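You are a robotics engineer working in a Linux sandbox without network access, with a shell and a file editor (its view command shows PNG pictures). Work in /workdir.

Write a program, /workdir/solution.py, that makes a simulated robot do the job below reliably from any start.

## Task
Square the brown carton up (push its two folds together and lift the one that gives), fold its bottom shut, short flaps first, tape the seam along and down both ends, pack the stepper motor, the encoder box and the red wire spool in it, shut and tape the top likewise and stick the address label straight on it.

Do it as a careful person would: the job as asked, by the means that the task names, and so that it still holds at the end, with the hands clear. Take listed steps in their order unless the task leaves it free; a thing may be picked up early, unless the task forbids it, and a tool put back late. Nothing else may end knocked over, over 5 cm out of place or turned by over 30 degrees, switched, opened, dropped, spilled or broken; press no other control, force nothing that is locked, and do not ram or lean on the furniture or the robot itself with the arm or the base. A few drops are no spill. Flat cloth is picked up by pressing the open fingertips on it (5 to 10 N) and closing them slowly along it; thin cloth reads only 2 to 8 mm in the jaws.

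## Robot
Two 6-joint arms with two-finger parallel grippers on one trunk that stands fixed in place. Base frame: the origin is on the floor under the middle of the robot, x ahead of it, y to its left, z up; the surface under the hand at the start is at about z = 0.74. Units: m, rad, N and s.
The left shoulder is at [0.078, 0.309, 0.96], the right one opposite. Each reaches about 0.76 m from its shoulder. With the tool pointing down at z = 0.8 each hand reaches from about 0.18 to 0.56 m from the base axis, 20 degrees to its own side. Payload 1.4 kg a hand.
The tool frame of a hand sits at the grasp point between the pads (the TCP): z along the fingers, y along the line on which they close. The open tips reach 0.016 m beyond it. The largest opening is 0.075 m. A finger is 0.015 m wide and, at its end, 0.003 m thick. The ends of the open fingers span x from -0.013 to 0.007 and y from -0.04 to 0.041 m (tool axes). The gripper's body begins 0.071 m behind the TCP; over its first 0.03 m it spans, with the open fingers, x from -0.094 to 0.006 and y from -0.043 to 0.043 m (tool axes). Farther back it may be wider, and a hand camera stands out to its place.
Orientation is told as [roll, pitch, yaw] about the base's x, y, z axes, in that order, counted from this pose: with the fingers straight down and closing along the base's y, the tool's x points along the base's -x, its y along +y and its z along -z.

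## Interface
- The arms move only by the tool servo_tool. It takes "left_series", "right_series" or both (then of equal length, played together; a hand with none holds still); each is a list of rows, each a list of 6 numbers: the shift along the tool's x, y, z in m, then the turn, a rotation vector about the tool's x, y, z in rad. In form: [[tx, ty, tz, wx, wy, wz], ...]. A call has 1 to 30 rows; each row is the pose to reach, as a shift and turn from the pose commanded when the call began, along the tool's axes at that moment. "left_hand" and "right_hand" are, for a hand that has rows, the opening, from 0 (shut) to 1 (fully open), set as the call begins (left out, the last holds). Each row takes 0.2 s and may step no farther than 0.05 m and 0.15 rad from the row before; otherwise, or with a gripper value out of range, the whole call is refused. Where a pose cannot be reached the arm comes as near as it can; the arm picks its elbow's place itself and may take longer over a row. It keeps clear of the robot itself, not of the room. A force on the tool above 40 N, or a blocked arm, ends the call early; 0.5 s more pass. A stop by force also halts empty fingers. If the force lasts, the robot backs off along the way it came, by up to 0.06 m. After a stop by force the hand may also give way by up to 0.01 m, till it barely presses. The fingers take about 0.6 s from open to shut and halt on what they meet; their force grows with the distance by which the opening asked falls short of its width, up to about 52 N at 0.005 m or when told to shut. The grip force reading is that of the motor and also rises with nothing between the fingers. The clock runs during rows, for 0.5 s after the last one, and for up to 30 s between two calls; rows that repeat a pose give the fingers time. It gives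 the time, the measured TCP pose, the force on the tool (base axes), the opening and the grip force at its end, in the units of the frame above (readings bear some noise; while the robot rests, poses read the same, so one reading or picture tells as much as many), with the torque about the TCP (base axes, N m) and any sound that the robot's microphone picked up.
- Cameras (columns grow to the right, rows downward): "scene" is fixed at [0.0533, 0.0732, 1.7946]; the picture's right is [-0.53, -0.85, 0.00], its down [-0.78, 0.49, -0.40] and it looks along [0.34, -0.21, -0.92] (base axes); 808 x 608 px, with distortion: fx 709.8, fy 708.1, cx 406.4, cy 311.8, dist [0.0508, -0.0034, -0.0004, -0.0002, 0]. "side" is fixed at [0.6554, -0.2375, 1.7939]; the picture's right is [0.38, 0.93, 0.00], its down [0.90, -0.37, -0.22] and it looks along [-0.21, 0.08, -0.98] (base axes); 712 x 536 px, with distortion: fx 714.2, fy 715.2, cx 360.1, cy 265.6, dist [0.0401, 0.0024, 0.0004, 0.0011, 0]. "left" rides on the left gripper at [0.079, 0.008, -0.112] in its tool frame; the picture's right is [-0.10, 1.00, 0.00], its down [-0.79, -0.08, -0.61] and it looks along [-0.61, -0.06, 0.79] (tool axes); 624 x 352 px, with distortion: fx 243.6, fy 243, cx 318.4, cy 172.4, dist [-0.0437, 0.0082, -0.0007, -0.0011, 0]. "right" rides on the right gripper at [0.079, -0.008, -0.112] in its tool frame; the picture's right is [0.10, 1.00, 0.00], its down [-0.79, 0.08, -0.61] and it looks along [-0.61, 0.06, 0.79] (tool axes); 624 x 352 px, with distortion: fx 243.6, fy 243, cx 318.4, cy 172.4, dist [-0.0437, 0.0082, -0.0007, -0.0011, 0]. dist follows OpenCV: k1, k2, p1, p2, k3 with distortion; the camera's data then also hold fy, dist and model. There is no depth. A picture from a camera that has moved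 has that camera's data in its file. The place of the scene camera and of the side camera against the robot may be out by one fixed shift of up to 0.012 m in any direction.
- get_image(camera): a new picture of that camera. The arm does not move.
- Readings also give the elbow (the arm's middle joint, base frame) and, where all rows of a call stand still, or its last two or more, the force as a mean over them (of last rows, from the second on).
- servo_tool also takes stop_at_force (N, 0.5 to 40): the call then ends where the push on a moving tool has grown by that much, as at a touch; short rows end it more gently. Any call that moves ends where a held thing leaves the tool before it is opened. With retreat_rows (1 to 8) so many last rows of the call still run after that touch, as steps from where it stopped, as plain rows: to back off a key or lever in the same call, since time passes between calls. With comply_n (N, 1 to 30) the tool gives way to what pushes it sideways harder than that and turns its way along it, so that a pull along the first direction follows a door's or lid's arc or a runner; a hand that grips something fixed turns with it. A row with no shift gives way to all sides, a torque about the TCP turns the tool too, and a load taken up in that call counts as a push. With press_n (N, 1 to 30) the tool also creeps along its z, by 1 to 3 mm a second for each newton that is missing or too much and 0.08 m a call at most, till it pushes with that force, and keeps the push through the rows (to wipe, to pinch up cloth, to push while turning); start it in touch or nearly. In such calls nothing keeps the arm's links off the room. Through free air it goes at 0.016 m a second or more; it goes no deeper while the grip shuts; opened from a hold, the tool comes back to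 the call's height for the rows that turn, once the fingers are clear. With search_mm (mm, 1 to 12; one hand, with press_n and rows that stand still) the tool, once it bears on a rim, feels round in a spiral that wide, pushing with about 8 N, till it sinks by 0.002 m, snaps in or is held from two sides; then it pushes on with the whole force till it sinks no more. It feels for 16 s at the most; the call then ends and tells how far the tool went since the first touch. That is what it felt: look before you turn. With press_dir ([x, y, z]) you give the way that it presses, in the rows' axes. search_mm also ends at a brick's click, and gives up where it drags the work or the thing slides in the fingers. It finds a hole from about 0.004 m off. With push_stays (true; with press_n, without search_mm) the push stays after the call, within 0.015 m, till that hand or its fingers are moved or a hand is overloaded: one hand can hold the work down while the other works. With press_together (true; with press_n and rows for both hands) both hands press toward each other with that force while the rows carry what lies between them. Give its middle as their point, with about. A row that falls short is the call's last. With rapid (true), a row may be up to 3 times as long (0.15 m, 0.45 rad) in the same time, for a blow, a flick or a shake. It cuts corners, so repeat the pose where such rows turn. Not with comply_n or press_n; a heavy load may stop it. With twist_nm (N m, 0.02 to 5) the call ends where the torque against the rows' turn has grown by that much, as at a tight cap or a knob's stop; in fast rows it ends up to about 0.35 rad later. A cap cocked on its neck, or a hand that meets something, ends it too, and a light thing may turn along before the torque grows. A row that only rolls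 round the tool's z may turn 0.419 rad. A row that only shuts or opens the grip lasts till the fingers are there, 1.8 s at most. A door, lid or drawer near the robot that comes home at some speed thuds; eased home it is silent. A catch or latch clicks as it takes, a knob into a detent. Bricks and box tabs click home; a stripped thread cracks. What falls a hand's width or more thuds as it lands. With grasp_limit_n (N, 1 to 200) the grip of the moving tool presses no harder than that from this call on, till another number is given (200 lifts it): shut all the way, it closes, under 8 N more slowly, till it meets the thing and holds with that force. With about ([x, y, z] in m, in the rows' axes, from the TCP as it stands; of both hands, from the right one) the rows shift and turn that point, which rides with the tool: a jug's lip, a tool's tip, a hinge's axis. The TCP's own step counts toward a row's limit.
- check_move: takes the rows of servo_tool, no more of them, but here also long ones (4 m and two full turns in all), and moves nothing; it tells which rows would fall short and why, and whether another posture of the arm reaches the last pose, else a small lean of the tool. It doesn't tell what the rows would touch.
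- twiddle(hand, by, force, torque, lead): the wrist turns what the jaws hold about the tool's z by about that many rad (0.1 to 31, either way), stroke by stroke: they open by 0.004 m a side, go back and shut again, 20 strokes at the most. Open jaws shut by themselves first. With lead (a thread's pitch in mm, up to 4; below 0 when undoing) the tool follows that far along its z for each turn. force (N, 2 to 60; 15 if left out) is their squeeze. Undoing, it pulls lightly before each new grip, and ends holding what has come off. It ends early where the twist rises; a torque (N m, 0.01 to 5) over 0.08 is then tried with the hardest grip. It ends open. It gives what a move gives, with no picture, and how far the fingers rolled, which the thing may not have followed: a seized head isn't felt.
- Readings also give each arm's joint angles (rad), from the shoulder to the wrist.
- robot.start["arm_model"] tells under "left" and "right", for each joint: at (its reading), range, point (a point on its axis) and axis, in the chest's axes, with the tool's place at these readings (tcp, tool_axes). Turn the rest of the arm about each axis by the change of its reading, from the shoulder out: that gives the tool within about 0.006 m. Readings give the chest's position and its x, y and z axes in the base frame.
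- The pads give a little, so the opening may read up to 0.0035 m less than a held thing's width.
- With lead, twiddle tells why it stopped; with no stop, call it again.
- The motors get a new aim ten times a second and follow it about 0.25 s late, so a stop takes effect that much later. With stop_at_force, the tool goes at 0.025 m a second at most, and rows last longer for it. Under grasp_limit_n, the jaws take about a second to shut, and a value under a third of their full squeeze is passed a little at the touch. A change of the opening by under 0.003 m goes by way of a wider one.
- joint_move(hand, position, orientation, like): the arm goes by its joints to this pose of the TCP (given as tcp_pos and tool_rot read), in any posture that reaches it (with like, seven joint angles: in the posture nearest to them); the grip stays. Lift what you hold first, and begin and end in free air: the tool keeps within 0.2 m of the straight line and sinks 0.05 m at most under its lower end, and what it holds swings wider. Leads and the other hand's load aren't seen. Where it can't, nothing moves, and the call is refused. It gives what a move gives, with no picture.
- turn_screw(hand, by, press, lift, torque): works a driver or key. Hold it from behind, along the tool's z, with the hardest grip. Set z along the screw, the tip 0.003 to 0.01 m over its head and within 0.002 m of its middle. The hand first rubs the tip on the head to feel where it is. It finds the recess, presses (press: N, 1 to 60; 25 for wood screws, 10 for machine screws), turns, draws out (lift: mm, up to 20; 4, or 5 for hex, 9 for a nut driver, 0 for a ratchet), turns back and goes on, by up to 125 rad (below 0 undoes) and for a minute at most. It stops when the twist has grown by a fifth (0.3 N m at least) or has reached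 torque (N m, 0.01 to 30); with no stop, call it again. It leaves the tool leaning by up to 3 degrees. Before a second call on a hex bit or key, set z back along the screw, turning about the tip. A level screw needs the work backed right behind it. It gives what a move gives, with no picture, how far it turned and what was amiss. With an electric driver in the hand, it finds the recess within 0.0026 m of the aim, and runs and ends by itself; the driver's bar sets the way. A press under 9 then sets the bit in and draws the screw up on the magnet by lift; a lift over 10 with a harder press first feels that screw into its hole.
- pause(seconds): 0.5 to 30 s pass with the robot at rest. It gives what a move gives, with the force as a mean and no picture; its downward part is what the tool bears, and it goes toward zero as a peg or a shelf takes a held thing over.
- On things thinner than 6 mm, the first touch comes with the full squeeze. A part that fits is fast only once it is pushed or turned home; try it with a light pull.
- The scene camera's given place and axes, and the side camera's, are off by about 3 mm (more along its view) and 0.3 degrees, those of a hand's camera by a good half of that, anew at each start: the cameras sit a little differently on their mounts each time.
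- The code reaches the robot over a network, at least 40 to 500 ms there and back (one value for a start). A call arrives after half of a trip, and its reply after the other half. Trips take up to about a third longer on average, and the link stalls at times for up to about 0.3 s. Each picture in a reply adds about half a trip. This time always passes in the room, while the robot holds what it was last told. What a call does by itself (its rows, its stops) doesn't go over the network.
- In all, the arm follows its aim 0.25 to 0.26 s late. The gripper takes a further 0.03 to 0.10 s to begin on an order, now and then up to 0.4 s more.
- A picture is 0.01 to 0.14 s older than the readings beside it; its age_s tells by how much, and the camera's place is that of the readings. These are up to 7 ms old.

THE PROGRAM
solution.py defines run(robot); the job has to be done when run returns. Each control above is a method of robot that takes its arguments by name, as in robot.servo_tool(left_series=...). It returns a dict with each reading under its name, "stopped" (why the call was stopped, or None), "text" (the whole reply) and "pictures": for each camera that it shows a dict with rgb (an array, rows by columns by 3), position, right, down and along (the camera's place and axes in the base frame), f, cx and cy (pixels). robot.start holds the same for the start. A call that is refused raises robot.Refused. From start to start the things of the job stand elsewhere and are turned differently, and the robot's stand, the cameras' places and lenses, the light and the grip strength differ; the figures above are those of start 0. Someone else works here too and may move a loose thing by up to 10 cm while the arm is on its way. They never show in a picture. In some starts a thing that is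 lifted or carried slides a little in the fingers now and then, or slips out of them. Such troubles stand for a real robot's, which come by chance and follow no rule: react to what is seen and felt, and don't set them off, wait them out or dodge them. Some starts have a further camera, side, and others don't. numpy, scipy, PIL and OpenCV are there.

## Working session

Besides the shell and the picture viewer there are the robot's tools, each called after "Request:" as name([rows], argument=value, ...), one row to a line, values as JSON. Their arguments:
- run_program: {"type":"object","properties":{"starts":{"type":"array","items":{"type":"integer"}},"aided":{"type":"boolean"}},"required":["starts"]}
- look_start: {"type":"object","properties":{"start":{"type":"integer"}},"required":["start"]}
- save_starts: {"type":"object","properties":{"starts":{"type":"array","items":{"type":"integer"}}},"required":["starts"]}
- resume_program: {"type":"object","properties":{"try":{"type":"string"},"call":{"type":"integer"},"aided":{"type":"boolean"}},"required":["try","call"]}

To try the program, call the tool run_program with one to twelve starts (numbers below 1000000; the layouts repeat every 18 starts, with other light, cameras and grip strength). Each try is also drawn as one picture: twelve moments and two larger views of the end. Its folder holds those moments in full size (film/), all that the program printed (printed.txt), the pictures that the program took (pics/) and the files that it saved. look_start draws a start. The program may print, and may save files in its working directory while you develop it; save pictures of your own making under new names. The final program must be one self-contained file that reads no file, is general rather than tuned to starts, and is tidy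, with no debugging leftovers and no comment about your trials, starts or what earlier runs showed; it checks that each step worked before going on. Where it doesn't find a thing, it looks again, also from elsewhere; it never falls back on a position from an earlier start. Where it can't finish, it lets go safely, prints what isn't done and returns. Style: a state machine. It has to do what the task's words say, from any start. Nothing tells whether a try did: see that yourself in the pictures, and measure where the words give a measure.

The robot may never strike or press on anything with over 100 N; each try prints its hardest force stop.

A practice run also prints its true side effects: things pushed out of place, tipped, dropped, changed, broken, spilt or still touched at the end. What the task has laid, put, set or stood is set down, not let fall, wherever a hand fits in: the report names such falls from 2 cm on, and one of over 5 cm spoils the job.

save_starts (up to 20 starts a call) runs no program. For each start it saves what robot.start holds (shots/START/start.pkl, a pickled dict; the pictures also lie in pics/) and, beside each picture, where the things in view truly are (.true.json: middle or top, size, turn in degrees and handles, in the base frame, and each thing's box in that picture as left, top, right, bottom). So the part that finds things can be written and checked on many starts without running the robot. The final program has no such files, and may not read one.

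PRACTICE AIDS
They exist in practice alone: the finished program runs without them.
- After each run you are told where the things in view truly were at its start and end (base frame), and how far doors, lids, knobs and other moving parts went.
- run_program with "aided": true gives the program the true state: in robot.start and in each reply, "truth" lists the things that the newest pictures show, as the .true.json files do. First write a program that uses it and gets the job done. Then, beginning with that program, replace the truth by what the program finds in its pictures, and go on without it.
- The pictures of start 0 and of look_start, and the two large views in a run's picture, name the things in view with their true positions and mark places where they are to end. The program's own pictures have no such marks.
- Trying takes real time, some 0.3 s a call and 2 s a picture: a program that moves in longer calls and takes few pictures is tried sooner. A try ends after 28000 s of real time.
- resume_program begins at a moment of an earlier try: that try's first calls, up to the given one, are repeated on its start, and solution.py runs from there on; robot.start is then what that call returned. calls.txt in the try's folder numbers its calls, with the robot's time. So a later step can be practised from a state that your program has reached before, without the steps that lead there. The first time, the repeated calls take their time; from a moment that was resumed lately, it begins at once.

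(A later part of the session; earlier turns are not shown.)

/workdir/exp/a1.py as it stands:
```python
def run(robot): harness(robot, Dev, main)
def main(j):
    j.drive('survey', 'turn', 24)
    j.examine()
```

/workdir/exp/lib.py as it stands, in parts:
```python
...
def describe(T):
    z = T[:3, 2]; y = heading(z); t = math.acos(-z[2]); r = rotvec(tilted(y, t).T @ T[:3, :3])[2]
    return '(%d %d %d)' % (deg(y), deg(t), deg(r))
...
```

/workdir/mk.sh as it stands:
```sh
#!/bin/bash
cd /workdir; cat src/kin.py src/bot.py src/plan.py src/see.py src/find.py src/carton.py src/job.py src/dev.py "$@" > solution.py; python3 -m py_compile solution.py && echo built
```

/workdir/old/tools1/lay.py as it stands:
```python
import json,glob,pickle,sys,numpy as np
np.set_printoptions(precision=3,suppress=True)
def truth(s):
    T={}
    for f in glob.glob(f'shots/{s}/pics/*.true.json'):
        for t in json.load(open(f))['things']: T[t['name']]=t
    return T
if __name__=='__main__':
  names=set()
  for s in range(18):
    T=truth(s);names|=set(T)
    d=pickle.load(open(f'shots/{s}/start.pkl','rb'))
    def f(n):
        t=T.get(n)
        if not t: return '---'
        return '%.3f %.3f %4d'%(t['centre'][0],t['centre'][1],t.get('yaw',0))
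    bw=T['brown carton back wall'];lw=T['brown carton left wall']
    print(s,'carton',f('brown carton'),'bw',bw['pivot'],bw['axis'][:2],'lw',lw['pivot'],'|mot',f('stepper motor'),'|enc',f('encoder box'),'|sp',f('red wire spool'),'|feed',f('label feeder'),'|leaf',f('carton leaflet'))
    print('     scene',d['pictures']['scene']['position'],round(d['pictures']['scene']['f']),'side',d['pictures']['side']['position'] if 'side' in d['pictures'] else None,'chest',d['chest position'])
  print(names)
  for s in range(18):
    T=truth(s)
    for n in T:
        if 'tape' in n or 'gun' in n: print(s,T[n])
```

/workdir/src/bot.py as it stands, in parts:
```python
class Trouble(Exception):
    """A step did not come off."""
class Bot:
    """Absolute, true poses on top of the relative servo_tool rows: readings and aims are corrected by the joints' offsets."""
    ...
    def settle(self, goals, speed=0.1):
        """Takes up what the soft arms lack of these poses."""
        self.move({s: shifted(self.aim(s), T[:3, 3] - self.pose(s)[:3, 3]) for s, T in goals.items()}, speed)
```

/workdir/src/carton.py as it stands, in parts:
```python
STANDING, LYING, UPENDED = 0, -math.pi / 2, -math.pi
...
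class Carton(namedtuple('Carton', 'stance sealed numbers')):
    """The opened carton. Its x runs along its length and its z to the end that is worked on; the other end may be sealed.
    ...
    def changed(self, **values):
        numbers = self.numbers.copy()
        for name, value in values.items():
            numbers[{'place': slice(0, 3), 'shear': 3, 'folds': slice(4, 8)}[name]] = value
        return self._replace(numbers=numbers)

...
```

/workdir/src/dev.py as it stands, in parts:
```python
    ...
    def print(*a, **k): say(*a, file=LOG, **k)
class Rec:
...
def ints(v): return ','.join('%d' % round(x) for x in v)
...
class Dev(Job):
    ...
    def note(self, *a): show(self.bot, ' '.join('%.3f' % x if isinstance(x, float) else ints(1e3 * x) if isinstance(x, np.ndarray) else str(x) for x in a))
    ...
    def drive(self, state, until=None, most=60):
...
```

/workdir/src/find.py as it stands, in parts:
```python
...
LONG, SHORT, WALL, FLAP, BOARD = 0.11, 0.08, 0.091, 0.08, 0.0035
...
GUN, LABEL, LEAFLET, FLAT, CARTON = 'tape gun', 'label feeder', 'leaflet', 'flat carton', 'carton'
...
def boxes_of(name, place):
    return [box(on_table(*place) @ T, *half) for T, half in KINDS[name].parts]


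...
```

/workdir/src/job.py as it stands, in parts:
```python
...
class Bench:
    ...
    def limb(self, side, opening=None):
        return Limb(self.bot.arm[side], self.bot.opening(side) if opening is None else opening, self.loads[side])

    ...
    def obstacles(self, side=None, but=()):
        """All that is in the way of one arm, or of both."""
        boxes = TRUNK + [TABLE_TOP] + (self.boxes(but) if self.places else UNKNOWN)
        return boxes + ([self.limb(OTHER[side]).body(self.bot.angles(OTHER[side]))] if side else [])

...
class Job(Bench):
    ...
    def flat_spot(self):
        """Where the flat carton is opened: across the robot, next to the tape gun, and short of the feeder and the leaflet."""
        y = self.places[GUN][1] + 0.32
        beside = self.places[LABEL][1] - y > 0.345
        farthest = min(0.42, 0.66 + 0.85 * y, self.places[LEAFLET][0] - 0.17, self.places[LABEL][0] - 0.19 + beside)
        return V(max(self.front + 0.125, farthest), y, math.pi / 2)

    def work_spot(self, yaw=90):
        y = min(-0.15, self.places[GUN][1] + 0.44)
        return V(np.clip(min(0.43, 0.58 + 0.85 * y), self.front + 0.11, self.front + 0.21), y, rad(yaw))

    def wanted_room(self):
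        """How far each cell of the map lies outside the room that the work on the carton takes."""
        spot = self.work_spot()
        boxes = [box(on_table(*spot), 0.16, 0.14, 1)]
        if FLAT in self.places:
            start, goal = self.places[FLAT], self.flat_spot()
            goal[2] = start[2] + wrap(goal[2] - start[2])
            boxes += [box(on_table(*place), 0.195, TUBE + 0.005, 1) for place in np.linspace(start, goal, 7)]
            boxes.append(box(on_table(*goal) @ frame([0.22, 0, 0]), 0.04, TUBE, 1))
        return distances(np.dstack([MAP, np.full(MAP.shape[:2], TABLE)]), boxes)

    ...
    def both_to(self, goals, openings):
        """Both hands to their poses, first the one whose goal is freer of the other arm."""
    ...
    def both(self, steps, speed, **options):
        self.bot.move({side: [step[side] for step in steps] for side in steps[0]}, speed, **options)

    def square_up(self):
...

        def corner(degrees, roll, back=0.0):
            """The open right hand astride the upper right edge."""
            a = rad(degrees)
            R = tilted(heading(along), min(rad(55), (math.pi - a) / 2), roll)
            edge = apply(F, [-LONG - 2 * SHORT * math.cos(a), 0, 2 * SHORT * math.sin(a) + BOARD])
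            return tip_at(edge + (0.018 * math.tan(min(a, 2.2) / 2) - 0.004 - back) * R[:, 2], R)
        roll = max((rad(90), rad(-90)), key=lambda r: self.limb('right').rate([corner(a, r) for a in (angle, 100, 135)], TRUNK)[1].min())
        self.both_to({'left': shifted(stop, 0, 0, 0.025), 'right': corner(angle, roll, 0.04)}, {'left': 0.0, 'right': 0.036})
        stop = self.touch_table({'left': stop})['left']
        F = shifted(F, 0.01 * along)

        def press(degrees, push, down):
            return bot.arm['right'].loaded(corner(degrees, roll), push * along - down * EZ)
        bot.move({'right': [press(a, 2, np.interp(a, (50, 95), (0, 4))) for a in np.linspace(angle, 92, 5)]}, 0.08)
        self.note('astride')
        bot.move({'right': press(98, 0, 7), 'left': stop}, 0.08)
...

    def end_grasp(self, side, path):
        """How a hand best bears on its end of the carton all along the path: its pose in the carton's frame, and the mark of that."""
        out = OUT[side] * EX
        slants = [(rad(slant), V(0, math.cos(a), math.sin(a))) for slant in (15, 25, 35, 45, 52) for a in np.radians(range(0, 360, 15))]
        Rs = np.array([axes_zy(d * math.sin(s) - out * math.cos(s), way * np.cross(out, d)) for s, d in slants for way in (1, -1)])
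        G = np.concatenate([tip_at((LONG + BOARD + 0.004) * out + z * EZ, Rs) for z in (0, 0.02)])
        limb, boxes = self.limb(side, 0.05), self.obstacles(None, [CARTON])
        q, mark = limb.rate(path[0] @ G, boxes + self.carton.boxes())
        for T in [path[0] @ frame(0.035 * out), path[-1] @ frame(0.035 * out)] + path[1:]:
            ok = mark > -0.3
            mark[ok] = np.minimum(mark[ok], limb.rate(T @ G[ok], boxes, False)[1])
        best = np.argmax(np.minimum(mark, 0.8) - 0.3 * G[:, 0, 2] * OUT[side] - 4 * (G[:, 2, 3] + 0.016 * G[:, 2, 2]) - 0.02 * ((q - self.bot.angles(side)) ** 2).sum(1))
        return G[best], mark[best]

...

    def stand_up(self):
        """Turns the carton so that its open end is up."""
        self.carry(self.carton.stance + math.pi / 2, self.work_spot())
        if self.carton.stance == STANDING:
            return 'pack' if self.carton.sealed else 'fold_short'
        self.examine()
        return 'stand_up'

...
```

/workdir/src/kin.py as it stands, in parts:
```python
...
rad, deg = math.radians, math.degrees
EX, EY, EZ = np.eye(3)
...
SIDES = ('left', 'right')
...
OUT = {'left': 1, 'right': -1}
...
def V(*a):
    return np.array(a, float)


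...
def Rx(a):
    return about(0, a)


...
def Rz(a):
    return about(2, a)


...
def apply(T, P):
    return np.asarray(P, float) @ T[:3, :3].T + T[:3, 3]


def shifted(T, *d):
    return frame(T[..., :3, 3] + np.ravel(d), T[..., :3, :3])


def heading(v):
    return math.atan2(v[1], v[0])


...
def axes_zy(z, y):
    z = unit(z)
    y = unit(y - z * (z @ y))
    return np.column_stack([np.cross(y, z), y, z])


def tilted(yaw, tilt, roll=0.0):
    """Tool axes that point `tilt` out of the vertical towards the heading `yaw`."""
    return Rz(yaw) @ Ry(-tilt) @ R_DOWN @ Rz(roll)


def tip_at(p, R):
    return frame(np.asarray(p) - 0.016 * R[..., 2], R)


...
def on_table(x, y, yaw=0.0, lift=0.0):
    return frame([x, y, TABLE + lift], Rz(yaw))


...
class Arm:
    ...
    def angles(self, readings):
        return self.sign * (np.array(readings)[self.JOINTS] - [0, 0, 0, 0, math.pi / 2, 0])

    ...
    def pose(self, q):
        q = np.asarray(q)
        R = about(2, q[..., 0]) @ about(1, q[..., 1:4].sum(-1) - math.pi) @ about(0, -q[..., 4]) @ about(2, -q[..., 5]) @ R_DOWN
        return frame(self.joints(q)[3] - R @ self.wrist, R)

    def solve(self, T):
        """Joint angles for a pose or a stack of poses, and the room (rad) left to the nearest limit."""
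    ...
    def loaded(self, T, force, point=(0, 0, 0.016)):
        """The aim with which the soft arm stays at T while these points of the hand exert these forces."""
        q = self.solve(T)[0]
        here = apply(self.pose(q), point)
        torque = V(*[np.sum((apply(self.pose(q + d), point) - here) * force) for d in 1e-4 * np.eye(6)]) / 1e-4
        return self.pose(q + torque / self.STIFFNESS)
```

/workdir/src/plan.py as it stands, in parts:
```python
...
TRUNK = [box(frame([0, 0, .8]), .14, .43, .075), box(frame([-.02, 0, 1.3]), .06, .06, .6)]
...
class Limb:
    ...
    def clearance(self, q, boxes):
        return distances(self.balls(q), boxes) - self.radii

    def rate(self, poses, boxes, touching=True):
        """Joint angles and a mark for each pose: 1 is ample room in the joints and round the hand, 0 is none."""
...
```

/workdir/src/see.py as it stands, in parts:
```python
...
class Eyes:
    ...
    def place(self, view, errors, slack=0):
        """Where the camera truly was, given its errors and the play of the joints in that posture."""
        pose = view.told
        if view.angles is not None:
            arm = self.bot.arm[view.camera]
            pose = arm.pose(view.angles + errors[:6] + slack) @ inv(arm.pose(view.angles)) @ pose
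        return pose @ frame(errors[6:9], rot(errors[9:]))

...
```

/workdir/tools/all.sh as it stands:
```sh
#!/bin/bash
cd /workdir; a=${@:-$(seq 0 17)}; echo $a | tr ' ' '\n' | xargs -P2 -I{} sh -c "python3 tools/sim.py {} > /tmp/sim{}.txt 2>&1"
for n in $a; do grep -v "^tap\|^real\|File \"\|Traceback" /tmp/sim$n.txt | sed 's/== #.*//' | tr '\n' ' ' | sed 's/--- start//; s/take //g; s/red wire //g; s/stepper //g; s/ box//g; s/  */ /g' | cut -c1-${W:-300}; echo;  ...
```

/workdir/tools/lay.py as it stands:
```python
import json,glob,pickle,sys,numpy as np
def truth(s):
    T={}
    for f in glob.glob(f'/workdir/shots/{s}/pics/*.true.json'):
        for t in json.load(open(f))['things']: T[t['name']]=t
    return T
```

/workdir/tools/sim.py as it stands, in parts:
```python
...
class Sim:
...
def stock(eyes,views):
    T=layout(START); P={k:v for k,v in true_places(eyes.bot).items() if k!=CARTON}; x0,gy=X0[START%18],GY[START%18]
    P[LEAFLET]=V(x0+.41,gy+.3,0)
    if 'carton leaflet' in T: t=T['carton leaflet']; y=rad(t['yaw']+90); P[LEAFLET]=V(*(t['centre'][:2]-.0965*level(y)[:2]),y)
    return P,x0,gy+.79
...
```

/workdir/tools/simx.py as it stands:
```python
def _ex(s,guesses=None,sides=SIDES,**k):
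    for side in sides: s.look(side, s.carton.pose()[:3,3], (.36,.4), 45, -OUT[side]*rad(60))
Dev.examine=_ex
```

```bash
cd /workdir && sed -n 292,312p src/job.py; cat > /tmp/d1.py <<'EOF'
exec(open('/workdir/tools/sim.py').read().split("if __name__")[0])
START=0
s=Sim(0); b=Bot(s); a=b.arm['right']
print(np.degrees(a.lo),np.degrees(a.hi))
for y in (-.48,-.4):
  for x in (.35,.42):
    for tilt in (35,45,55):
      for hd in (90,75,60):
        T=tip_at(V(x,y,.85),tilted(rad(hd),rad(tilt),rad(90)))
        T2=tip_at(V(x,y,.85),tilted(rad(hd),rad(tilt),rad(-90)))
        T3=tip_at(V(x,y,.85),tilted(rad(hd),rad(tilt),rad(0)))
        print(x,y,tilt,hd,[ (ints(np.degrees(a.solve(t)[0])), round(float(a.solve(t)[1]),2)) for t in (T,T2,T3)])
EOF
python3 /tmp/d1.py; cat exp/e7.py | head -50
```

```text
        ends = {s: (bot.pose(s) + ways[s][-1] - ways[s][0])[:3, 3] for s in SIDES}
        self.note('pressed')
        bot.move({s: [bot.arm[s].loaded(T, -6 * EZ) for T in ways[s][1:]] for s in SIDES}, 0.07)
        for _ in range(3):
            lack = {s: (ends[s] - bot.pose(s)[:3, 3]) * [1, 1, 0] for s in SIDES}
            self.note('dragged', *lack.values())
            if max(map(norm, lack.values())) > 0.006:
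                bot.move({s: shifted(bot.aim(s), lack[s].clip(-0.02, 0.02)) for s in SIDES}, 0.07)
        bot.move({s: [bot.pose(s), shifted(bot.pose(s), 0, 0, 0.05)] for s in SIDES}, 0.12)
        self.places[FLAT] = start + step
        return 'align'

    def both_to(self, goals, openings):
        """Both hands to their poses, first the one whose goal is freer of the other arm."""
        def room(side):
            q = self.bot.arm[side].solve(goals[side])[0]
            return self.limb(side).clearance(q[None], self.obstacles(side)[-1:]).min()
        order = sorted(SIDES, key=room, reverse=True)
        if room(order[0]) < 0.02:
            self.park(order[1])
        for side in order:
[-148.  -88.    2.  -88.  -88. -118.] [173. 118. 156.  88.  88. 118.]
0.35 -0.48 35 90 [('-40,51,67,87,-26,-46', 0.02), ('-49,38,91,80,-22,125', -0.13), ('-41,36,87,82,-26,-136', -0.32)]
0.35 -0.48 35 75 [('-44,45,77,77,-30,-34', 0.19), ('-51,31,101,70,-28,139', -0.36), ('-42,31,94,73,-31,-122', -0.07)]
0.35 -0.48 35 60 [('-47,38,88,65,-33,-20', 0.39), ('-51,23,113,59,-32,155', -0.64), ('-43,25,103,61,-34,-106', 0.21)]
0.35 -0.48 45 90 [('-43,60,55,99,-31,-53', -0.19), ('-51,46,82,90,-26,119', -0.03), ('-44,44,78,93,-31,-144', -0.45)]
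0.35 -0.48 45 75 [('-47,52,69,86,-37,-41', 0.03), ('-54,38,95,79,-33,131', -0.23), ('-46,38,88,82,-37,-130', -0.22)]
0.35 -0.48 45 60 [('-50,44,84,71,-42,-27', 0.29), ('-55,29,109,65,-40,146', -0.5), ('-48,30,99,68,-42,-114', 0.07)]
0.35 -0.48 55 90 [('-45,72,39,114,-36,-60', -0.45), ('-53,56,73,100,-29,113', -0.21), ('-46,54,67,105,-34,-151', -0.58)]
0.35 -0.48 55 75 [('-49,61,60,98,-43,-49', -0.17), ('-56,47,89,88,-38,123', -0.09), ('-49,46,80,93,-43,-140', -0.38)]
0.35 -0.48 55 60 [('-53,51,78,80,-49,-36', 0.14), ('-58,37,104,73,-46,137', -0.33), ('-52,37,94,77,-50,-125', -0.11)]
0.42 -0.48 35 90 [('-35,72,25,104,-28,-41', -0.29), ('-42,48,73,85,-25,132', -0.25), ('-35,48,65,88,-28,-130', -0.21)]
0.42 -0.48 35 75 [('-38,58,52,85,-32,-27', 0.05), ('-43,39,87,72,-30,147', -0.51), ('-36,41,76,76,-32,-115', 0.06)]
0.42 -0.48 35 60 [('-40,49,69,69,-34,-12', 0.33), ('-43,30,101,58,-34,165', -0.81), ('-36,35,87,63,-35,-98', 0.35)]
0.42 -0.48 45 90 [('-37,76,25,111,-34,-47', -0.67), ('-44,57,62,96,-30,126', -0.14), ('-38,58,53,101,-34,-137', -0.34)]
0.42 -0.48 45 75 [('-41,67,40,96,-40,-34', -0.14), ('-46,46,81,80,-37,140', -0.38), ('-39,48,69,85,-40,-123', -0.08)]
0.42 -0.48 45 60 [('-43,53,66,74,-43,-18', 0.25), ('-46,36,98,62,-43,158', -0.69), ('-40,38,85,67,-44,-105', 0.24)]
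0.42 -0.48 55 90 [('-39,79,25,118,-39,-55', -1.31), ('-46,67,49,109,-35,119', -0.37), ('-40,71,33,119,-39,-146', -0.53)]
0.42 -0.48 55 75 [('-43,78,25,110,-46,-42', -0.39), ('-48,54,73,91,-43,131', -0.23), ('-42,56,60,97,-47,-132', -0.25)]
0.42 -0.48 55 60 [('-46,60,60,81,-52,-26', 0.12), ('-49,42,94,69,-51,149', -0.53), ('-44,44,81,74,-53,-113', 0.08)]
0.35 -0.4 35 90 [('-31,39,88,74,-29,-37', 0.25), ('-40,26,109,69,-26,135', -0.29), ('-30,25,104,71,-30,-125', -0.13)]
0.35 -0.4 35 75 [('-35,33,97,64,-33,-24', 0.43), ('-41,18,119,59,-31,150', -0.55), ('-31,19,111,61,-33,-110', 0.14)]
0.35 -0.4 35 60 [('-38,26,107,52,-35,-9', 0.63), ('-40,10,130,48,-34,168', -0.87), ('-32,13,118,50,-35,-92', 0.45)]
0.35 -0.4 45 90 [('-34,46,81,82,-36,-44', 0.1), ('-43,34,103,77,-31,127', -0.16), ('-34,32,97,80,-36,-134', -0.28)]
0.35 -0.4 45 75 [('-38,39,93,70,-41,-31', 0.32), ('-45,26,115,65,-38,141', -0.4), ('-36,25,107,68,-41,-119', -0.01)]
0.35 -0.4 45 60 [('-42,31,106,55,-44,-16', 0.58), ('-45,16,128,51,-43,159', -0.71), ('-37,17,118,53,-45,-100', 0.31)]
0.35 -0.4 55 90 [('-37,54,73,93,-41,-52', -0.08), ('-45,43,97,86,-35,120', -0.03), ('-38,40,91,90,-40,-143', -0.44)]
0.35 -0.4 55 75 [('-41,46,88,78,-47,-40', 0.17), ('-48,34,111,73,-43,131', -0.23), ('-40,32,102,77,-48,-130', -0.2)]
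0.35 -0.4 55 60 [('-45,37,103,60,-52,-25', 0.48), ('-49,24,125,56,-51,148', -0.53), ('-42,23,115,59,-53,-111', 0.13)]
0.42 -0.4 35 90 [('-27,52,63,82,-31,-32', 0.11), ('-33,36,93,72,-29,142', -0.41), ('-25,37,84,75,-31,-120', -0.03)]
0.42 -0.4 35 75 [('-30,44,77,68,-34,-18', 0.34), ('-33,28,105,60,-33,158', -0.7), ('-26,31,94,63,-34,-103', 0.26)]
0.42 -0.4 35 60 [('-32,36,91,54,-35,-2', 0.59), ('-32,19,117,45,-35,178', -1.04), ('-26,24,103,50,-35,-85', 0.57)]
0.42 -0.4 45 90 [('-30,60,54,92,-38,-39', -0.07), ('-36,43,86,81,-35,134', -0.28), ('-29,44,77,85,-38,-128', -0.17)]
0.42 -0.4 45 75 [('-33,50,73,74,-42,-24', 0.24), ('-37,34,102,65,-41,150', -0.57), ('-30,35,90,69,-43,-111', 0.12)]
0.42 -0.4 45 60 [('-35,39,91,55,-45,-7', 0.58), ('-36,23,117,46,-45,171', -0.93), ('-31,26,104,50,-45,-91', 0.47)]
0.42 -0.4 55 90 [('-32,71,40,106,-44,-47', -0.31), ('-38,52,79,91,-40,126', -0.14), ('-32,52,69,96,-44,-137', -0.34)]
0.42 -0.4 55 75 [('-35,56,67,83,-50,-33', 0.09), ('-40,41,97,73,-48,141', -0.4), ('-34,41,86,78,-51,-121', -0.05)]
0.42 -0.4 55 60 [('-38,44,89,58,-54,-14', 0.52), ('-40,29,115,50,-54,163', -0.78), ('-35,30,103,54,-55,-98', 0.34)]
FROM=(5,16)
def main(b):
    RL = tilt(rad(-90), rad(55), rad(-90))
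    L = tip([0.45, 0.012, 0.74], RL)
    G=0.03
    def hand(p,t):
        return tip(p,tilt(rad(90),rad(t),rad(90)))
    def arc(a,dy,dz,t):
        return hand([0.45,-0.211-0.16*math.cos(rad(a))+dy,0.743+0.16*math.sin(rad(a))+dz],t)
    b.go(right=[arc(43,-0.04,0.03,45),arc(43,-0.03,0.0,55)],grips={'right':G/0.075})
    r=b.go(right=[arc(43,0.012,0,55),arc(60,0.015,-0.005,50),arc(80,0.015,-0.012,45),arc(100,0.015,-0.02,35)],dp=0.015); b.show('100',['right']); print(cs(r))
    b.pic('scene')
    r=b.go(left=[sh(L,-0.03,0.02,0.02),sh(L,-0.1,0.1,0.2)]); print(cs(r))
    for amax in (130,150,168):
        for a in np.arange(110,amax+1,20 if amax<160 else 19.3):
            r=b.go(right=arc(a,0.012,-0.025,20 if a<125 else 5),dp=0.015); print(a,b.last['right_force'],cs(r))
        if amax==150: b.pic('scene')
        r=b.go(right=[arc(a,0.01,-0.02,20) for a in np.arange(amax-10,95,-10)],dp=0.015); print('back',b.last['right_force'],cs(r))
    r=b.go(right=[arc(90,0.005,-0.01,35),arc(70,-0.005,0,35),arc(60,-0.03,0.05,35)],dp=0.015); print('released',cs(r))
    r=b.robot.pause(seconds=3); print(cs(r))
    b.pic('scene')
```

```bash
cd /workdir && python3 - <<'EOF'
s=open('src/job.py').read()
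old=s[s.index("        def corner(degrees, roll, back=0.0):"):s.index("        self.both_to({'left': shifted(stop, 0, 0, 0.025), 'right': corner(")]
new='''        def corner(degrees, tilt, back=0.0):
            """The open right hand astride the upper right edge, with a fingertip on each wall."""
            a = rad(degrees)
            lean = min(rad(42), (math.pi - a) / 2)
            R = Rz(heading(along) - math.pi / 2) @ Rx(lean) @ tilted(0, rad(tilt))
            up = 2 * SHORT - 0.036 * math.sin(lean) / math.sin(max(a, 1))
            outer = V(-LONG - BOARD - up * math.cos(a), 0, 2 * BOARD + up * math.sin(a))
            return tip_at(apply(F, outer + 0.018 * V(math.cos(lean), 0, math.sin(lean))) - back * R[:, 2], R)
        tilt = max((15, 25, 35), key=lambda t: min(self.limb('right').rate([corner(a, t) for a in (angle, 100, 148)], TRUNK)[1].min(), 0.9))
'''
s=s.replace(old,new)
a=s.index("        self.both_to({'left': shifted(stop, 0, 0, 0.025), 'right': corner("); b=s.index("    def end_grasp")
s=s[:a]+s[a:b].replace('roll','tilt').replace('corner(angle, tilt, 0.04)','corner(angle, tilt, 0.05)').replace('corner(86, tilt, 0.05)','corner(86, tilt, 0.06)')+s[b:]
open('src/job.py','w').write(s)
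EOF
./mk.sh exp/a1.py; W=700 tools/all.sh 0 7 8 12
```

```text
built
 0 left spool (0 0 100) 0.70; left encoder (0 0 28) 0.70; left (-90 29 0) 1.00; right (75 19 0) 1.00; best (-90 35 -89) 1.00; best (0 0 0) 1.00; best (-90 50 -89) 0.99; carry (-76 68 32) 0.21 (45 79 100) -0.04; left (-75 59 0) 1.00; right (74 59 0) 0.74; pins (-82 62 0)0.77 (82 61 14)0.46 (81 61 89)0.48 0.92; far (10 59 0) (10 50 0) 1.00; 
 7 left motor (0 0 91) 0.70; left (-59 40 0) 1.00; right (75 19 0) 1.00; best (-90 35 -89) -0.08; best (0 0 0) 1.00; Trouble: a pose is out of reach FAILED 
 8 left motor (-104 7 0) 0.70; left (-75 40 0) 1.00; right (90 19 0) 1.00; best (-90 35 -89) 1.00; best (0 0 0) 1.00; best (-90 50 -89) 0.29; Trouble: the hands have no room to the carton FAILED 
 12 left spool (-89 15 0) 0.70; best (-91 35 -89) 1.00; best (0 0 1) 0.86; best (-91 50 -89) 0.38; Trouble: the hands have no room to the carton FAILED 
```

```bash
cd /workdir && grep -l "FROM=(9\|FROM=(7\|FROM=(8" exp/*.py; cat exp/e9.py | head -40; cat > tools/f1.py <<'EOF'
exec(open('/workdir/tools/sim.py').read().split("if __name__")[0])
def mk(n):
    global START
    START=n; rec=Rec(Sim(n)); j=Dev(rec); rec.bot=j.bot; j.places,j.front,j.left=stock(j.eyes,None); return j
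EOF
cat > /tmp/d2.py <<'EOF'
exec(open('/workdir/tools/f1.py').read())
for n in range(18):
    j=mk(n); print(n,'front',j.front,'flat',j.flat_spot()[:2],'work',j.work_spot()[:2],'gun',j.places[GUN][:2],'label',j.places[LABEL][:2],deg(j.places[LABEL][2]),'leaf',j.places[LEAFLET])
EOF
python3 /tmp/d2.py
```

```text
exp/e9.py
FROM=(8,36)
def main(b):
    T0 = true_box(b); print(T0)
    T1 = frame([0.44, -0.14, 0.74 + 0.1255], Rz(rad(-15)) @ Ry(rad(90)) @ T0[:3, :3])
    carry(b, T0, T1)
    b.look('scene'); b.look('side')
0 front 0.22 flat [ 0.351 -0.241] work [ 0.43 -0.15] gun [ 0.444 -0.561] label [0.541 0.103] -187.0 leaf [ 0.628 -0.247  0.192]
1 front 0.17 flat [ 0.32  -0.191] work [ 0.38 -0.15] gun [ 0.394 -0.511] label [0.51 0.14] -194.0 leaf [ 0.58  -0.211  0.   ]
2 front 0.22 flat [ 0.36  -0.241] work [ 0.43 -0.15] gun [ 0.444 -0.561] label [0.55  0.029] -185.0 leaf [ 0.63  -0.261  0.   ]
3 front 0.22 flat [ 0.398 -0.191] work [ 0.43 -0.15] gun [ 0.444 -0.511] label [0.588 0.142] -205.0 leaf [ 0.63  -0.211  0.   ]
4 front 0.32 flat [ 0.445 -0.191] work [ 0.43 -0.15] gun [ 0.544 -0.511] label [0.664 0.167] -160.0 leaf [ 0.73  -0.211  0.   ]
5 front 0.32 flat [ 0.445 -0.241] work [ 0.43 -0.15] gun [ 0.544 -0.561] label [0.7   0.055] -179.0 leaf [ 0.73  -0.261  0.   ]
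6 front 0.27 flat [ 0.42  -0.241] work [ 0.43 -0.15] gun [ 0.494 -0.561] label [0.625 0.092] -178.0 leaf [ 0.68  -0.261  0.   ]
7 front 0.27 flat [ 0.413 -0.291] work [ 0.43  -0.171] gun [ 0.494 -0.611] label [ 0.615 -0.08 ] -176.0 leaf [ 0.68  -0.311  0.   ]
8 front 0.37 flat [ 0.495 -0.191] work [ 0.48 -0.15] gun [ 0.594 -0.511] label [0.703 0.131] -203.0 leaf [ 0.78  -0.211  0.   ]
9 front 0.22 flat [ 0.373 -0.191] work [ 0.43 -0.15] gun [ 0.444 -0.511] label [0.563 0.111] -180.0 leaf [ 0.63  -0.211  0.   ]
10 front 0.27 flat [ 0.395 -0.191] work [ 0.43 -0.15] gun [ 0.494 -0.511] label [0.575 0.145] -180.0 leaf [ 0.68  -0.211  0.   ]
11 front 0.17 flat [ 0.41  -0.241] work [ 0.38 -0.15] gun [ 0.394 -0.561] label [0.483 0.118] -167.0 leaf [ 0.58  -0.261  0.   ]
12 front 0.27 flat [ 0.395 -0.341] work [ 0.392 -0.221] gun [ 0.494 -0.661] label [0.569 0.   ] -159.0 leaf [ 0.68  -0.361  0.   ]
13 front 0.32 flat [ 0.445 -0.291] work [ 0.43  -0.171] gun [ 0.544 -0.611] label [ 0.663 -0.031] -178.0 leaf [ 0.73  -0.311  0.   ]
14 front 0.22 flat [ 0.413 -0.291] work [ 0.43  -0.171] gun [ 0.444 -0.611] label [0.542 0.061] -164.0 leaf [ 0.63  -0.311  0.   ]
15 front 0.32 flat [ 0.445 -0.291] work [ 0.43  -0.171] gun [ 0.544 -0.611] label [0.631 0.049] -166.0 leaf [ 0.73  -0.311  0.   ]
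16 front 0.27 flat [ 0.395 -0.241] work [ 0.43 -0.15] gun [ 0.494 -0.561] label [0.58  0.056] -151.0 leaf [ 0.68  -0.261  0.   ]
17 front 0.22 flat [ 0.37  -0.341] work [ 0.392 -0.221] gun [ 0.444 -0.661] label [0.565 0.02 ] -191.0 leaf [ 0.63  -0.361  0.   ]
```

```bash
cd /workdir && cat > /tmp/d2.py <<'EOF'
exec(open('/workdir/tools/f1.py').read())
j=mk(0); P=dict(j.places); j.places={LEAFLET:P[LEAFLET]+[1,0,0]}
def path(p0,p1,s0=LYING,sealed=False):
    c=Carton(s0,sealed,np.r_[p0,0,np.zeros(4)]); j.carton=c
    steps=[c._replace(stance=s0+t*math.pi/2).changed(place=np.array(p0)+t*(np.array(p1)-p0)) for t in np.linspace(0,1,9)]
    return [shifted(s.pose(),0,0,.016*(0<k<8)) for k,s in enumerate(steps)]
for yaw in (90,105,75):
  for x in (.36,.42,.49):
    s=''
    for y in (-.27,-.2,-.15,-.1):
        p=path([x,y,rad(yaw)],[.43,max(y,-.2),rad(90)])
        g=[j.end_grasp(sd,p) for sd in SIDES]
        s+=' | '+' '.join('%s %.2f'%(describe(p[0]@G),m) for G,m in g)
    print(yaw,x,s)
EOF
python3 /tmp/d2.py; grep -n "def carry" -A32 exp/lib.py
```

```text
90 0.36  | (-71 72 47) 0.95 (90 65 -180) -0.34 | (-76 68 32) 0.60 (93 75 -164) -0.36 | (-82 77 30) 0.36 (45 79 100) 0.05 | (-82 77 30) 0.24 (55 81 102) 0.27
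90 0.42  | (-71 72 47) 0.95 (38 78 99) -0.28 | (-71 72 47) 0.95 (90 65 -180) -0.38 | (-71 72 47) 0.87 (38 78 99) 0.18 | (-71 72 47) 0.60 (55 81 102) 0.35
90 0.49  | (-71 72 47) 0.95 (45 90 89) 0.12 | (-71 72 47) 0.95 (55 90 89) -0.08 | (-71 72 47) 0.90 (38 78 99) 0.18 | (-68 77 62) 1.00 (45 79 100) 0.52
105 0.36  | (-56 72 47) 0.95 (94 56 161) -0.36 | (-61 68 32) 0.34 (98 65 163) -0.34 | (-75 75 0) -0.05 (53 78 99) 0.18 | (-110 60 -54) -0.36 (60 79 100) 0.52
105 0.42  | (-56 72 47) 0.95 (53 78 99) -0.28 | (-56 72 47) 0.74 (53 78 99) -0.28 | (-67 77 30) 0.36 (53 78 99) 0.18 | (-67 77 30) 0.04 (60 79 100) 0.52
105 0.49  | (-56 72 47) 0.95 (53 90 89) -0.07 | (-56 72 47) 0.95 (53 90 89) 0.29 | (-56 72 47) 0.90 (60 90 89) 0.29 | (-56 72 47) 0.67 (60 79 100) 0.52
75 0.36  | (-86 72 47) 0.95 (67 77 149) -0.31 | (-86 72 47) 0.95 (85 79 -134) -0.32 | (-86 72 47) 0.90 (85 79 -134) -0.31 | (-86 72 47) 0.70 (88 82 -119) -0.32
75 0.42  | (-94 79 45) 0.82 (81 65 -163) -0.35 | (-94 79 45) 0.82 (85 79 -134) -0.35 | (-86 72 47) 0.90 (88 82 -119) -0.37 | (-83 77 62) 1.00 (88 82 -119) -0.35
75 0.49  | (-94 79 45) 0.82 (75 65 -180) -0.30 | (-94 79 45) 0.82 (82 77 -149) -0.33 | (-86 72 47) 0.90 (101 66 -129) -0.36 | (-83 77 62) 1.00 (50 83 103) 0.04
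26:def carry(b, T0, T1, squeeze=0.018, opening=0.05, pics=True):
27-    path = box_path(T0, T1)
28-    G = {s: side_grasp(b, s, path) for s in SIDES}
29-    at = lambda s, T, d: T @ shifted(G[s][0], G[s][1] * d)
30-    b.swing({s: [shifted(at(s, T0, 0.03), 0, 0, 0.1), at(s, T0, 0.03)] for s in SIDES}, grips={s: opening for s in SIDES}); show(b, 'pre')
31-    b.move({s: at(s, T0, -squeeze) for s in SIDES}, 0.05); show(b, 'squeezed')
32-    if pics: b.look('scene')
33-    b.move({s: [at(s, T, -squeeze) for T in path[1:5]] for s in SIDES}, 0.1); show(b, 'half')
34-    if pics: b.look('scene')
35-    b.move({s: [at(s, T, -squeeze) for T in path[5:]] for s in SIDES}, 0.1); show(b, 'down')
36-    if pics: b.look('scene')
37-    b.move({s: at(s, T1, 0.04) for s in SIDES}, 0.05); show(b, 'released')
38-    return G
39-def flap_tip(C, inward, half, a, rho=0.055, off=0.005):
40-    """C: centre of the rim (world), inward: unit vector"""
41-    return C - inward * half + rho * (inward * math.sin(a) + EZ * math.cos(a)) + off * (-inward * math.cos(a) + EZ * math.sin(a))
42-LONG, SHORT, FLAP, WALL = 0.11, 0.08, 0.08, 0.091
43-def flap_frame(S, k, a):
44-    """k: 0 left end, 1 far side, 2 right end, 3 near side (S: x to the left end, z up). x: outward normal, z: along the flap"""
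45-    return S @ frame(R=Rz(-k * math.pi / 2)) @ frame([SHORT if k % 2 else LONG, 0, 0], Ry(-a))
46-def stand_boxes(S, angles):
47-    h = S[2, 3] - 0.74; out = [box(frame([0.5, -0.2, 0.69]), 1, 1, 0.05)]
48-    for k, a in enumerate(angles):
49-        w = LONG if k % 2 else SHORT
50-        out += [box(flap_frame(S, k, 0) @ frame([.002, 0, -h / 2]), .002, w, h / 2), box(flap_frame(S, k, a) @ frame([.002, 0, FLAP / 2]), .002, w, FLAP / 2)]
51-    return out
52-def half_space(S, side, gapw=0.012):
53-    return box(S @ frame([(-0.5 + gapw) * (1 if side == 'left' else -1), 0, 0]), 0.5, 1, 1)
54-def over_edge(F, along, Rs, reach=0.022):
55-    """Poses whose closed fingers bear on the outside of the flap F near its free edge."""
56-    z = Rs[:, :, 2] @ F[:3, :3]
57-    flat = np.maximum(np.hypot(z[:, 0], z[:, 2]), 0.5)
58-    dip = np.arctan2(-z[:, 2], z[:, 0]) % (2 * math.pi)
```

```bash
cd /workdir && python3 - <<'EOF'
s=open('src/job.py').read()
a=s.index("    def end_grasp"); b=s.index("    def stand_up")
new='''    def end_grasp(self, side, path, rigid):
        """The poses in which a hand best bears on its end of the carton along the path, and their mark.

        A rigid hand turns with the carton and bears on it with open fingers; else the closed fingertips are a pivot."""
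        out = OUT[side] * EX
        slants = [(rad(slant), V(0, math.cos(a), math.sin(a))) for slant in (15, 25, 35, 45, 52) for a in np.radians(range(0, 360, 15))]
        Rs = np.array([axes_zy(d * math.sin(s) - out * math.cos(s), np.cross(out, d)) @ Rz(rad(roll))
                       for s, d in slants for roll in range(0, 360, 180 if rigid else 45)])
        ways = np.array([tip_at(apply(T, (LONG + BOARD + 0.004) * out), (T if rigid else path[len(path) // 2])[:3, :3] @ Rs) for T in path])
        limb, boxes = self.limb(side, 0.05 * rigid), self.obstacles(None, [CARTON])
        q, mark = limb.rate(ways[0], boxes + self.carton.boxes())
        for poses in [shifted(ways[k], 0.035 * path[k][:3, :3] @ out) for k in (0, -1)] + list(ways[1:]):
            ok = mark > -0.3
            mark[ok] = np.minimum(mark[ok], limb.rate(poses[ok], boxes, False)[1])
        best = np.argmax(np.minimum(mark, 0.8) - Rs[:, :, 2] @ out - 0.02 * ((q - self.bot.angles(side)) ** 2).sum(1))
        return ways[:, best], mark[best]

    def carry(self, stance, place):
        """Takes the carton by its ends between both hands and brings it to this stance and place."""
        bot, start = self.bot, self.carton
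        steps = [start._replace(stance=start.stance + t * (stance - start.stance)).changed(place=start.numbers[:3] + t * (place - start.numbers[:3]))
                 for t in np.linspace(0, 1, 9)]
        tipped = stance != start.stance
        path = [shifted(step.pose(), 0, 0, 0.016 * (tipped and 0 < k < 8)) for k, step in enumerate(steps)]
        rigid = {'left': tipped, 'right': False}
        ways, marks = zip(*(self.end_grasp(side, path, rigid[side]) for side in SIDES))
        self.note('carry', *['%s %.2f' % (describe(w[0]), m) for w, m in zip(ways, marks)])
        if min(marks) < -0.1:
            raise Trouble('the hands have no room to take the carton')

        def hold(k, off, force=0.0, shift=0.0):
            outs = [OUT[side] * path[k][:3, 0] for side in SIDES]
            return {s: bot.arm[s].loaded(shifted(way[k], off * out + shift), force * (0.15 * tipped * EZ - out)) for s, way, out in zip(SIDES, ways, outs)}
        self.both_to(hold(0, 0.03), {side: 0.05 * rigid[side] for side in SIDES})
        bot.settle(hold(0, 0.03))
        self.both([hold(0, 0), hold(0, -0.004, 5)], 0.05)
        self.note('squeezed')
        self.both([hold(k, -0.004, 5) for k in range(1, 9)], 0.1)
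        lack = np.mean([(way[-1] - bot.pose(s))[:3, 3] for s, way in zip(SIDES, ways)], 0)
        self.note('carried', lack)
        shift = lack.clip(-0.015, 0.015) - 0.004 * tipped * EZ
        self.both([hold(-1, -0.004, 5, shift), hold(-1, 0, 0, shift), hold(-1, 0.03, 0, shift)], 0.06)
        self.carton = steps[-1]
        self.note('released')

'''
s=s[:a]+new+s[b:]
open('src/job.py','w').write(s)
EOF
./mk.sh exp/a1.py; W=700 tools/all.sh 0 8 12 7; cat > /tmp/d2.py <<'EOF'
exec(open('/workdir/tools/f1.py').read())
j=mk(7); print(j.places)
try: j.drive('make_room','square_up')
except Exception as e: print(e)
print(j.places)
F=on_table(*j.places[FLAT]); tip=apply(F,[.205,0,.002])
for roll in (-90,90):
    T=tip_at(tip,tilted(rad(-90),rad(35),rad(roll))); q,room=j.bot.arm['left'].solve(T); print(np.degrees(q),room)
    for n in j.places:
        print(n, j.limb('left',0).clearance(q[None],boxes_of(n,j.places[n])).min())
EOF
python3 /tmp/d2.py | tail -22
```

```text
built
 0 left spool (0 0 100) 0.70; left encoder (0 0 28) 0.70; left (-90 29 0) 1.00; right (75 19 0) 1.00; best (-90 35 -89) 1.00; best (0 0 0) 1.00; best (-90 50 -89) 0.99; carry (-76 68 32) 0.21 (71 72 87) 0.92; left (-75 59 0) 1.00; right (74 59 0) 0.74; pins (-82 62 0)0.77 (82 61 14)0.46 (81 61 89)0.48 0.92; far (10 59 0) (10 50 0) 1.00; 
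 8 left motor (-104 7 0) 0.70; left (-75 40 0) 1.00; right (90 19 0) 1.00; best (-90 35 -89) 1.00; best (0 0 0) 1.00; best (-90 50 -89) 0.29; carry (-68 77 62) 0.30 (71 72 42) 0.90; left (-75 59 0) 1.00; right (74 59 0) 0.71; pins (-82 62 0)0.73 (81 62 14)0.46 (82 62 89)0.40 0.79; far (10 59 -20) (10 50 -20) 1.00; 
 12 left spool (-89 15 0) 0.70; best (-91 35 -89) 1.00; best (0 0 1) 0.86; best (-91 50 -89) 0.38; carry (-69 77 62) 0.66 (62 66 39) 1.00; left (-75 59 0) 1.00; right (64 59 0) 0.48; Trouble: a pose is out of reach FAILED 
 7 left motor (0 0 91) 0.70; left (-59 40 0) 1.00; right (75 19 0) 1.00; best (-90 35 -89) -0.08; best (0 0 0) 1.00; Trouble: a pose is out of reach FAILED 
{'tape gun': array([ 0.494, -0.611,  0.175]), 'label feeder': array([ 0.615, -0.08 , -3.072]), 'stepper motor': array([ 0.362,  0.009, -1.588]), 'encoder box': array([0.448, 0.041, 2.217]), 'red wire spool': array([ 0.569,  0.056, -1.1  ]), 'flat carton': array([ 0.511, -0.234,  2.214]), 'leaflet': array([ 0.68 , -0.311,  0.   ])}
'Dev' object has no attribute 'mark'
{'tape gun': array([ 0.494, -0.611,  0.175]), 'label feeder': array([ 0.615, -0.08 , -3.072]), 'stepper motor': array([ 0.362,  0.009, -1.588]), 'encoder box': array([0.448, 0.041, 2.217]), 'red wire spool': array([ 0.569,  0.056, -1.1  ]), 'flat carton': array([ 0.511, -0.234,  2.214]), 'leaflet': array([ 0.68 , -0.311,  0.   ])}
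[-35.483  53.407  88.925  15.549  27.843 -41.03 ] 1.049925654770155
tape gun 0.4877675742136875
label feeder 0.08192891085122452
stepper motor 0.003979884349212174
encoder box -0.0032339396846259912
red wire spool 0.0736141011384308
flat carton 0.009018018281864344
leaflet 0.2229193004400262
[-43.05   42.507 112.338  -0.392  24.781 131.247] -0.23120538458703654
tape gun 0.4877675742136875
label feeder 0.09294182547047597
stepper motor 0.0009117818899088432
encoder box 0.035900516622997175
red wire spool 0.08933370591008741
flat carton 0.009018018281864455
leaflet 0.24078588554013866
```

```bash
cd /workdir && sed -i 's/boxes.append(box(on_table(\*goal) @ frame(\[0.22, 0, 0\]), 0.04, TUBE, 1))/boxes.append(box(on_table(*goal) @ frame([0.25, 0, 0]), 0.06, 0.08, 1))/' src/job.py && tail -14 /tmp/sim12.txt
```

```text
  carry (-69 77 62) 0.66 (62 66 39) 1.00;== #59 t=141 fold_short
  left (-75 59 0) 1.00;  right (64 59 0) 0.48;== #66 t=161 fold_long
  pins (-82 61 0)0.91 (81 62 14)0.07 (82 61 89)0.21 0.89;Traceback (most recent call last):
  File "<string>", line 1542, in harness
  File "<string>", line 1570, in main
  File "<string>", line 1565, in drive
  File "<string>", line 1419, in fold_long
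  File "<string>", line 1226, in both_to
  File "<string>", line 949, in travel
Trouble: a pose is out of reach

FAILED
== #69 t=169 end
real 15 s, sim 169
```

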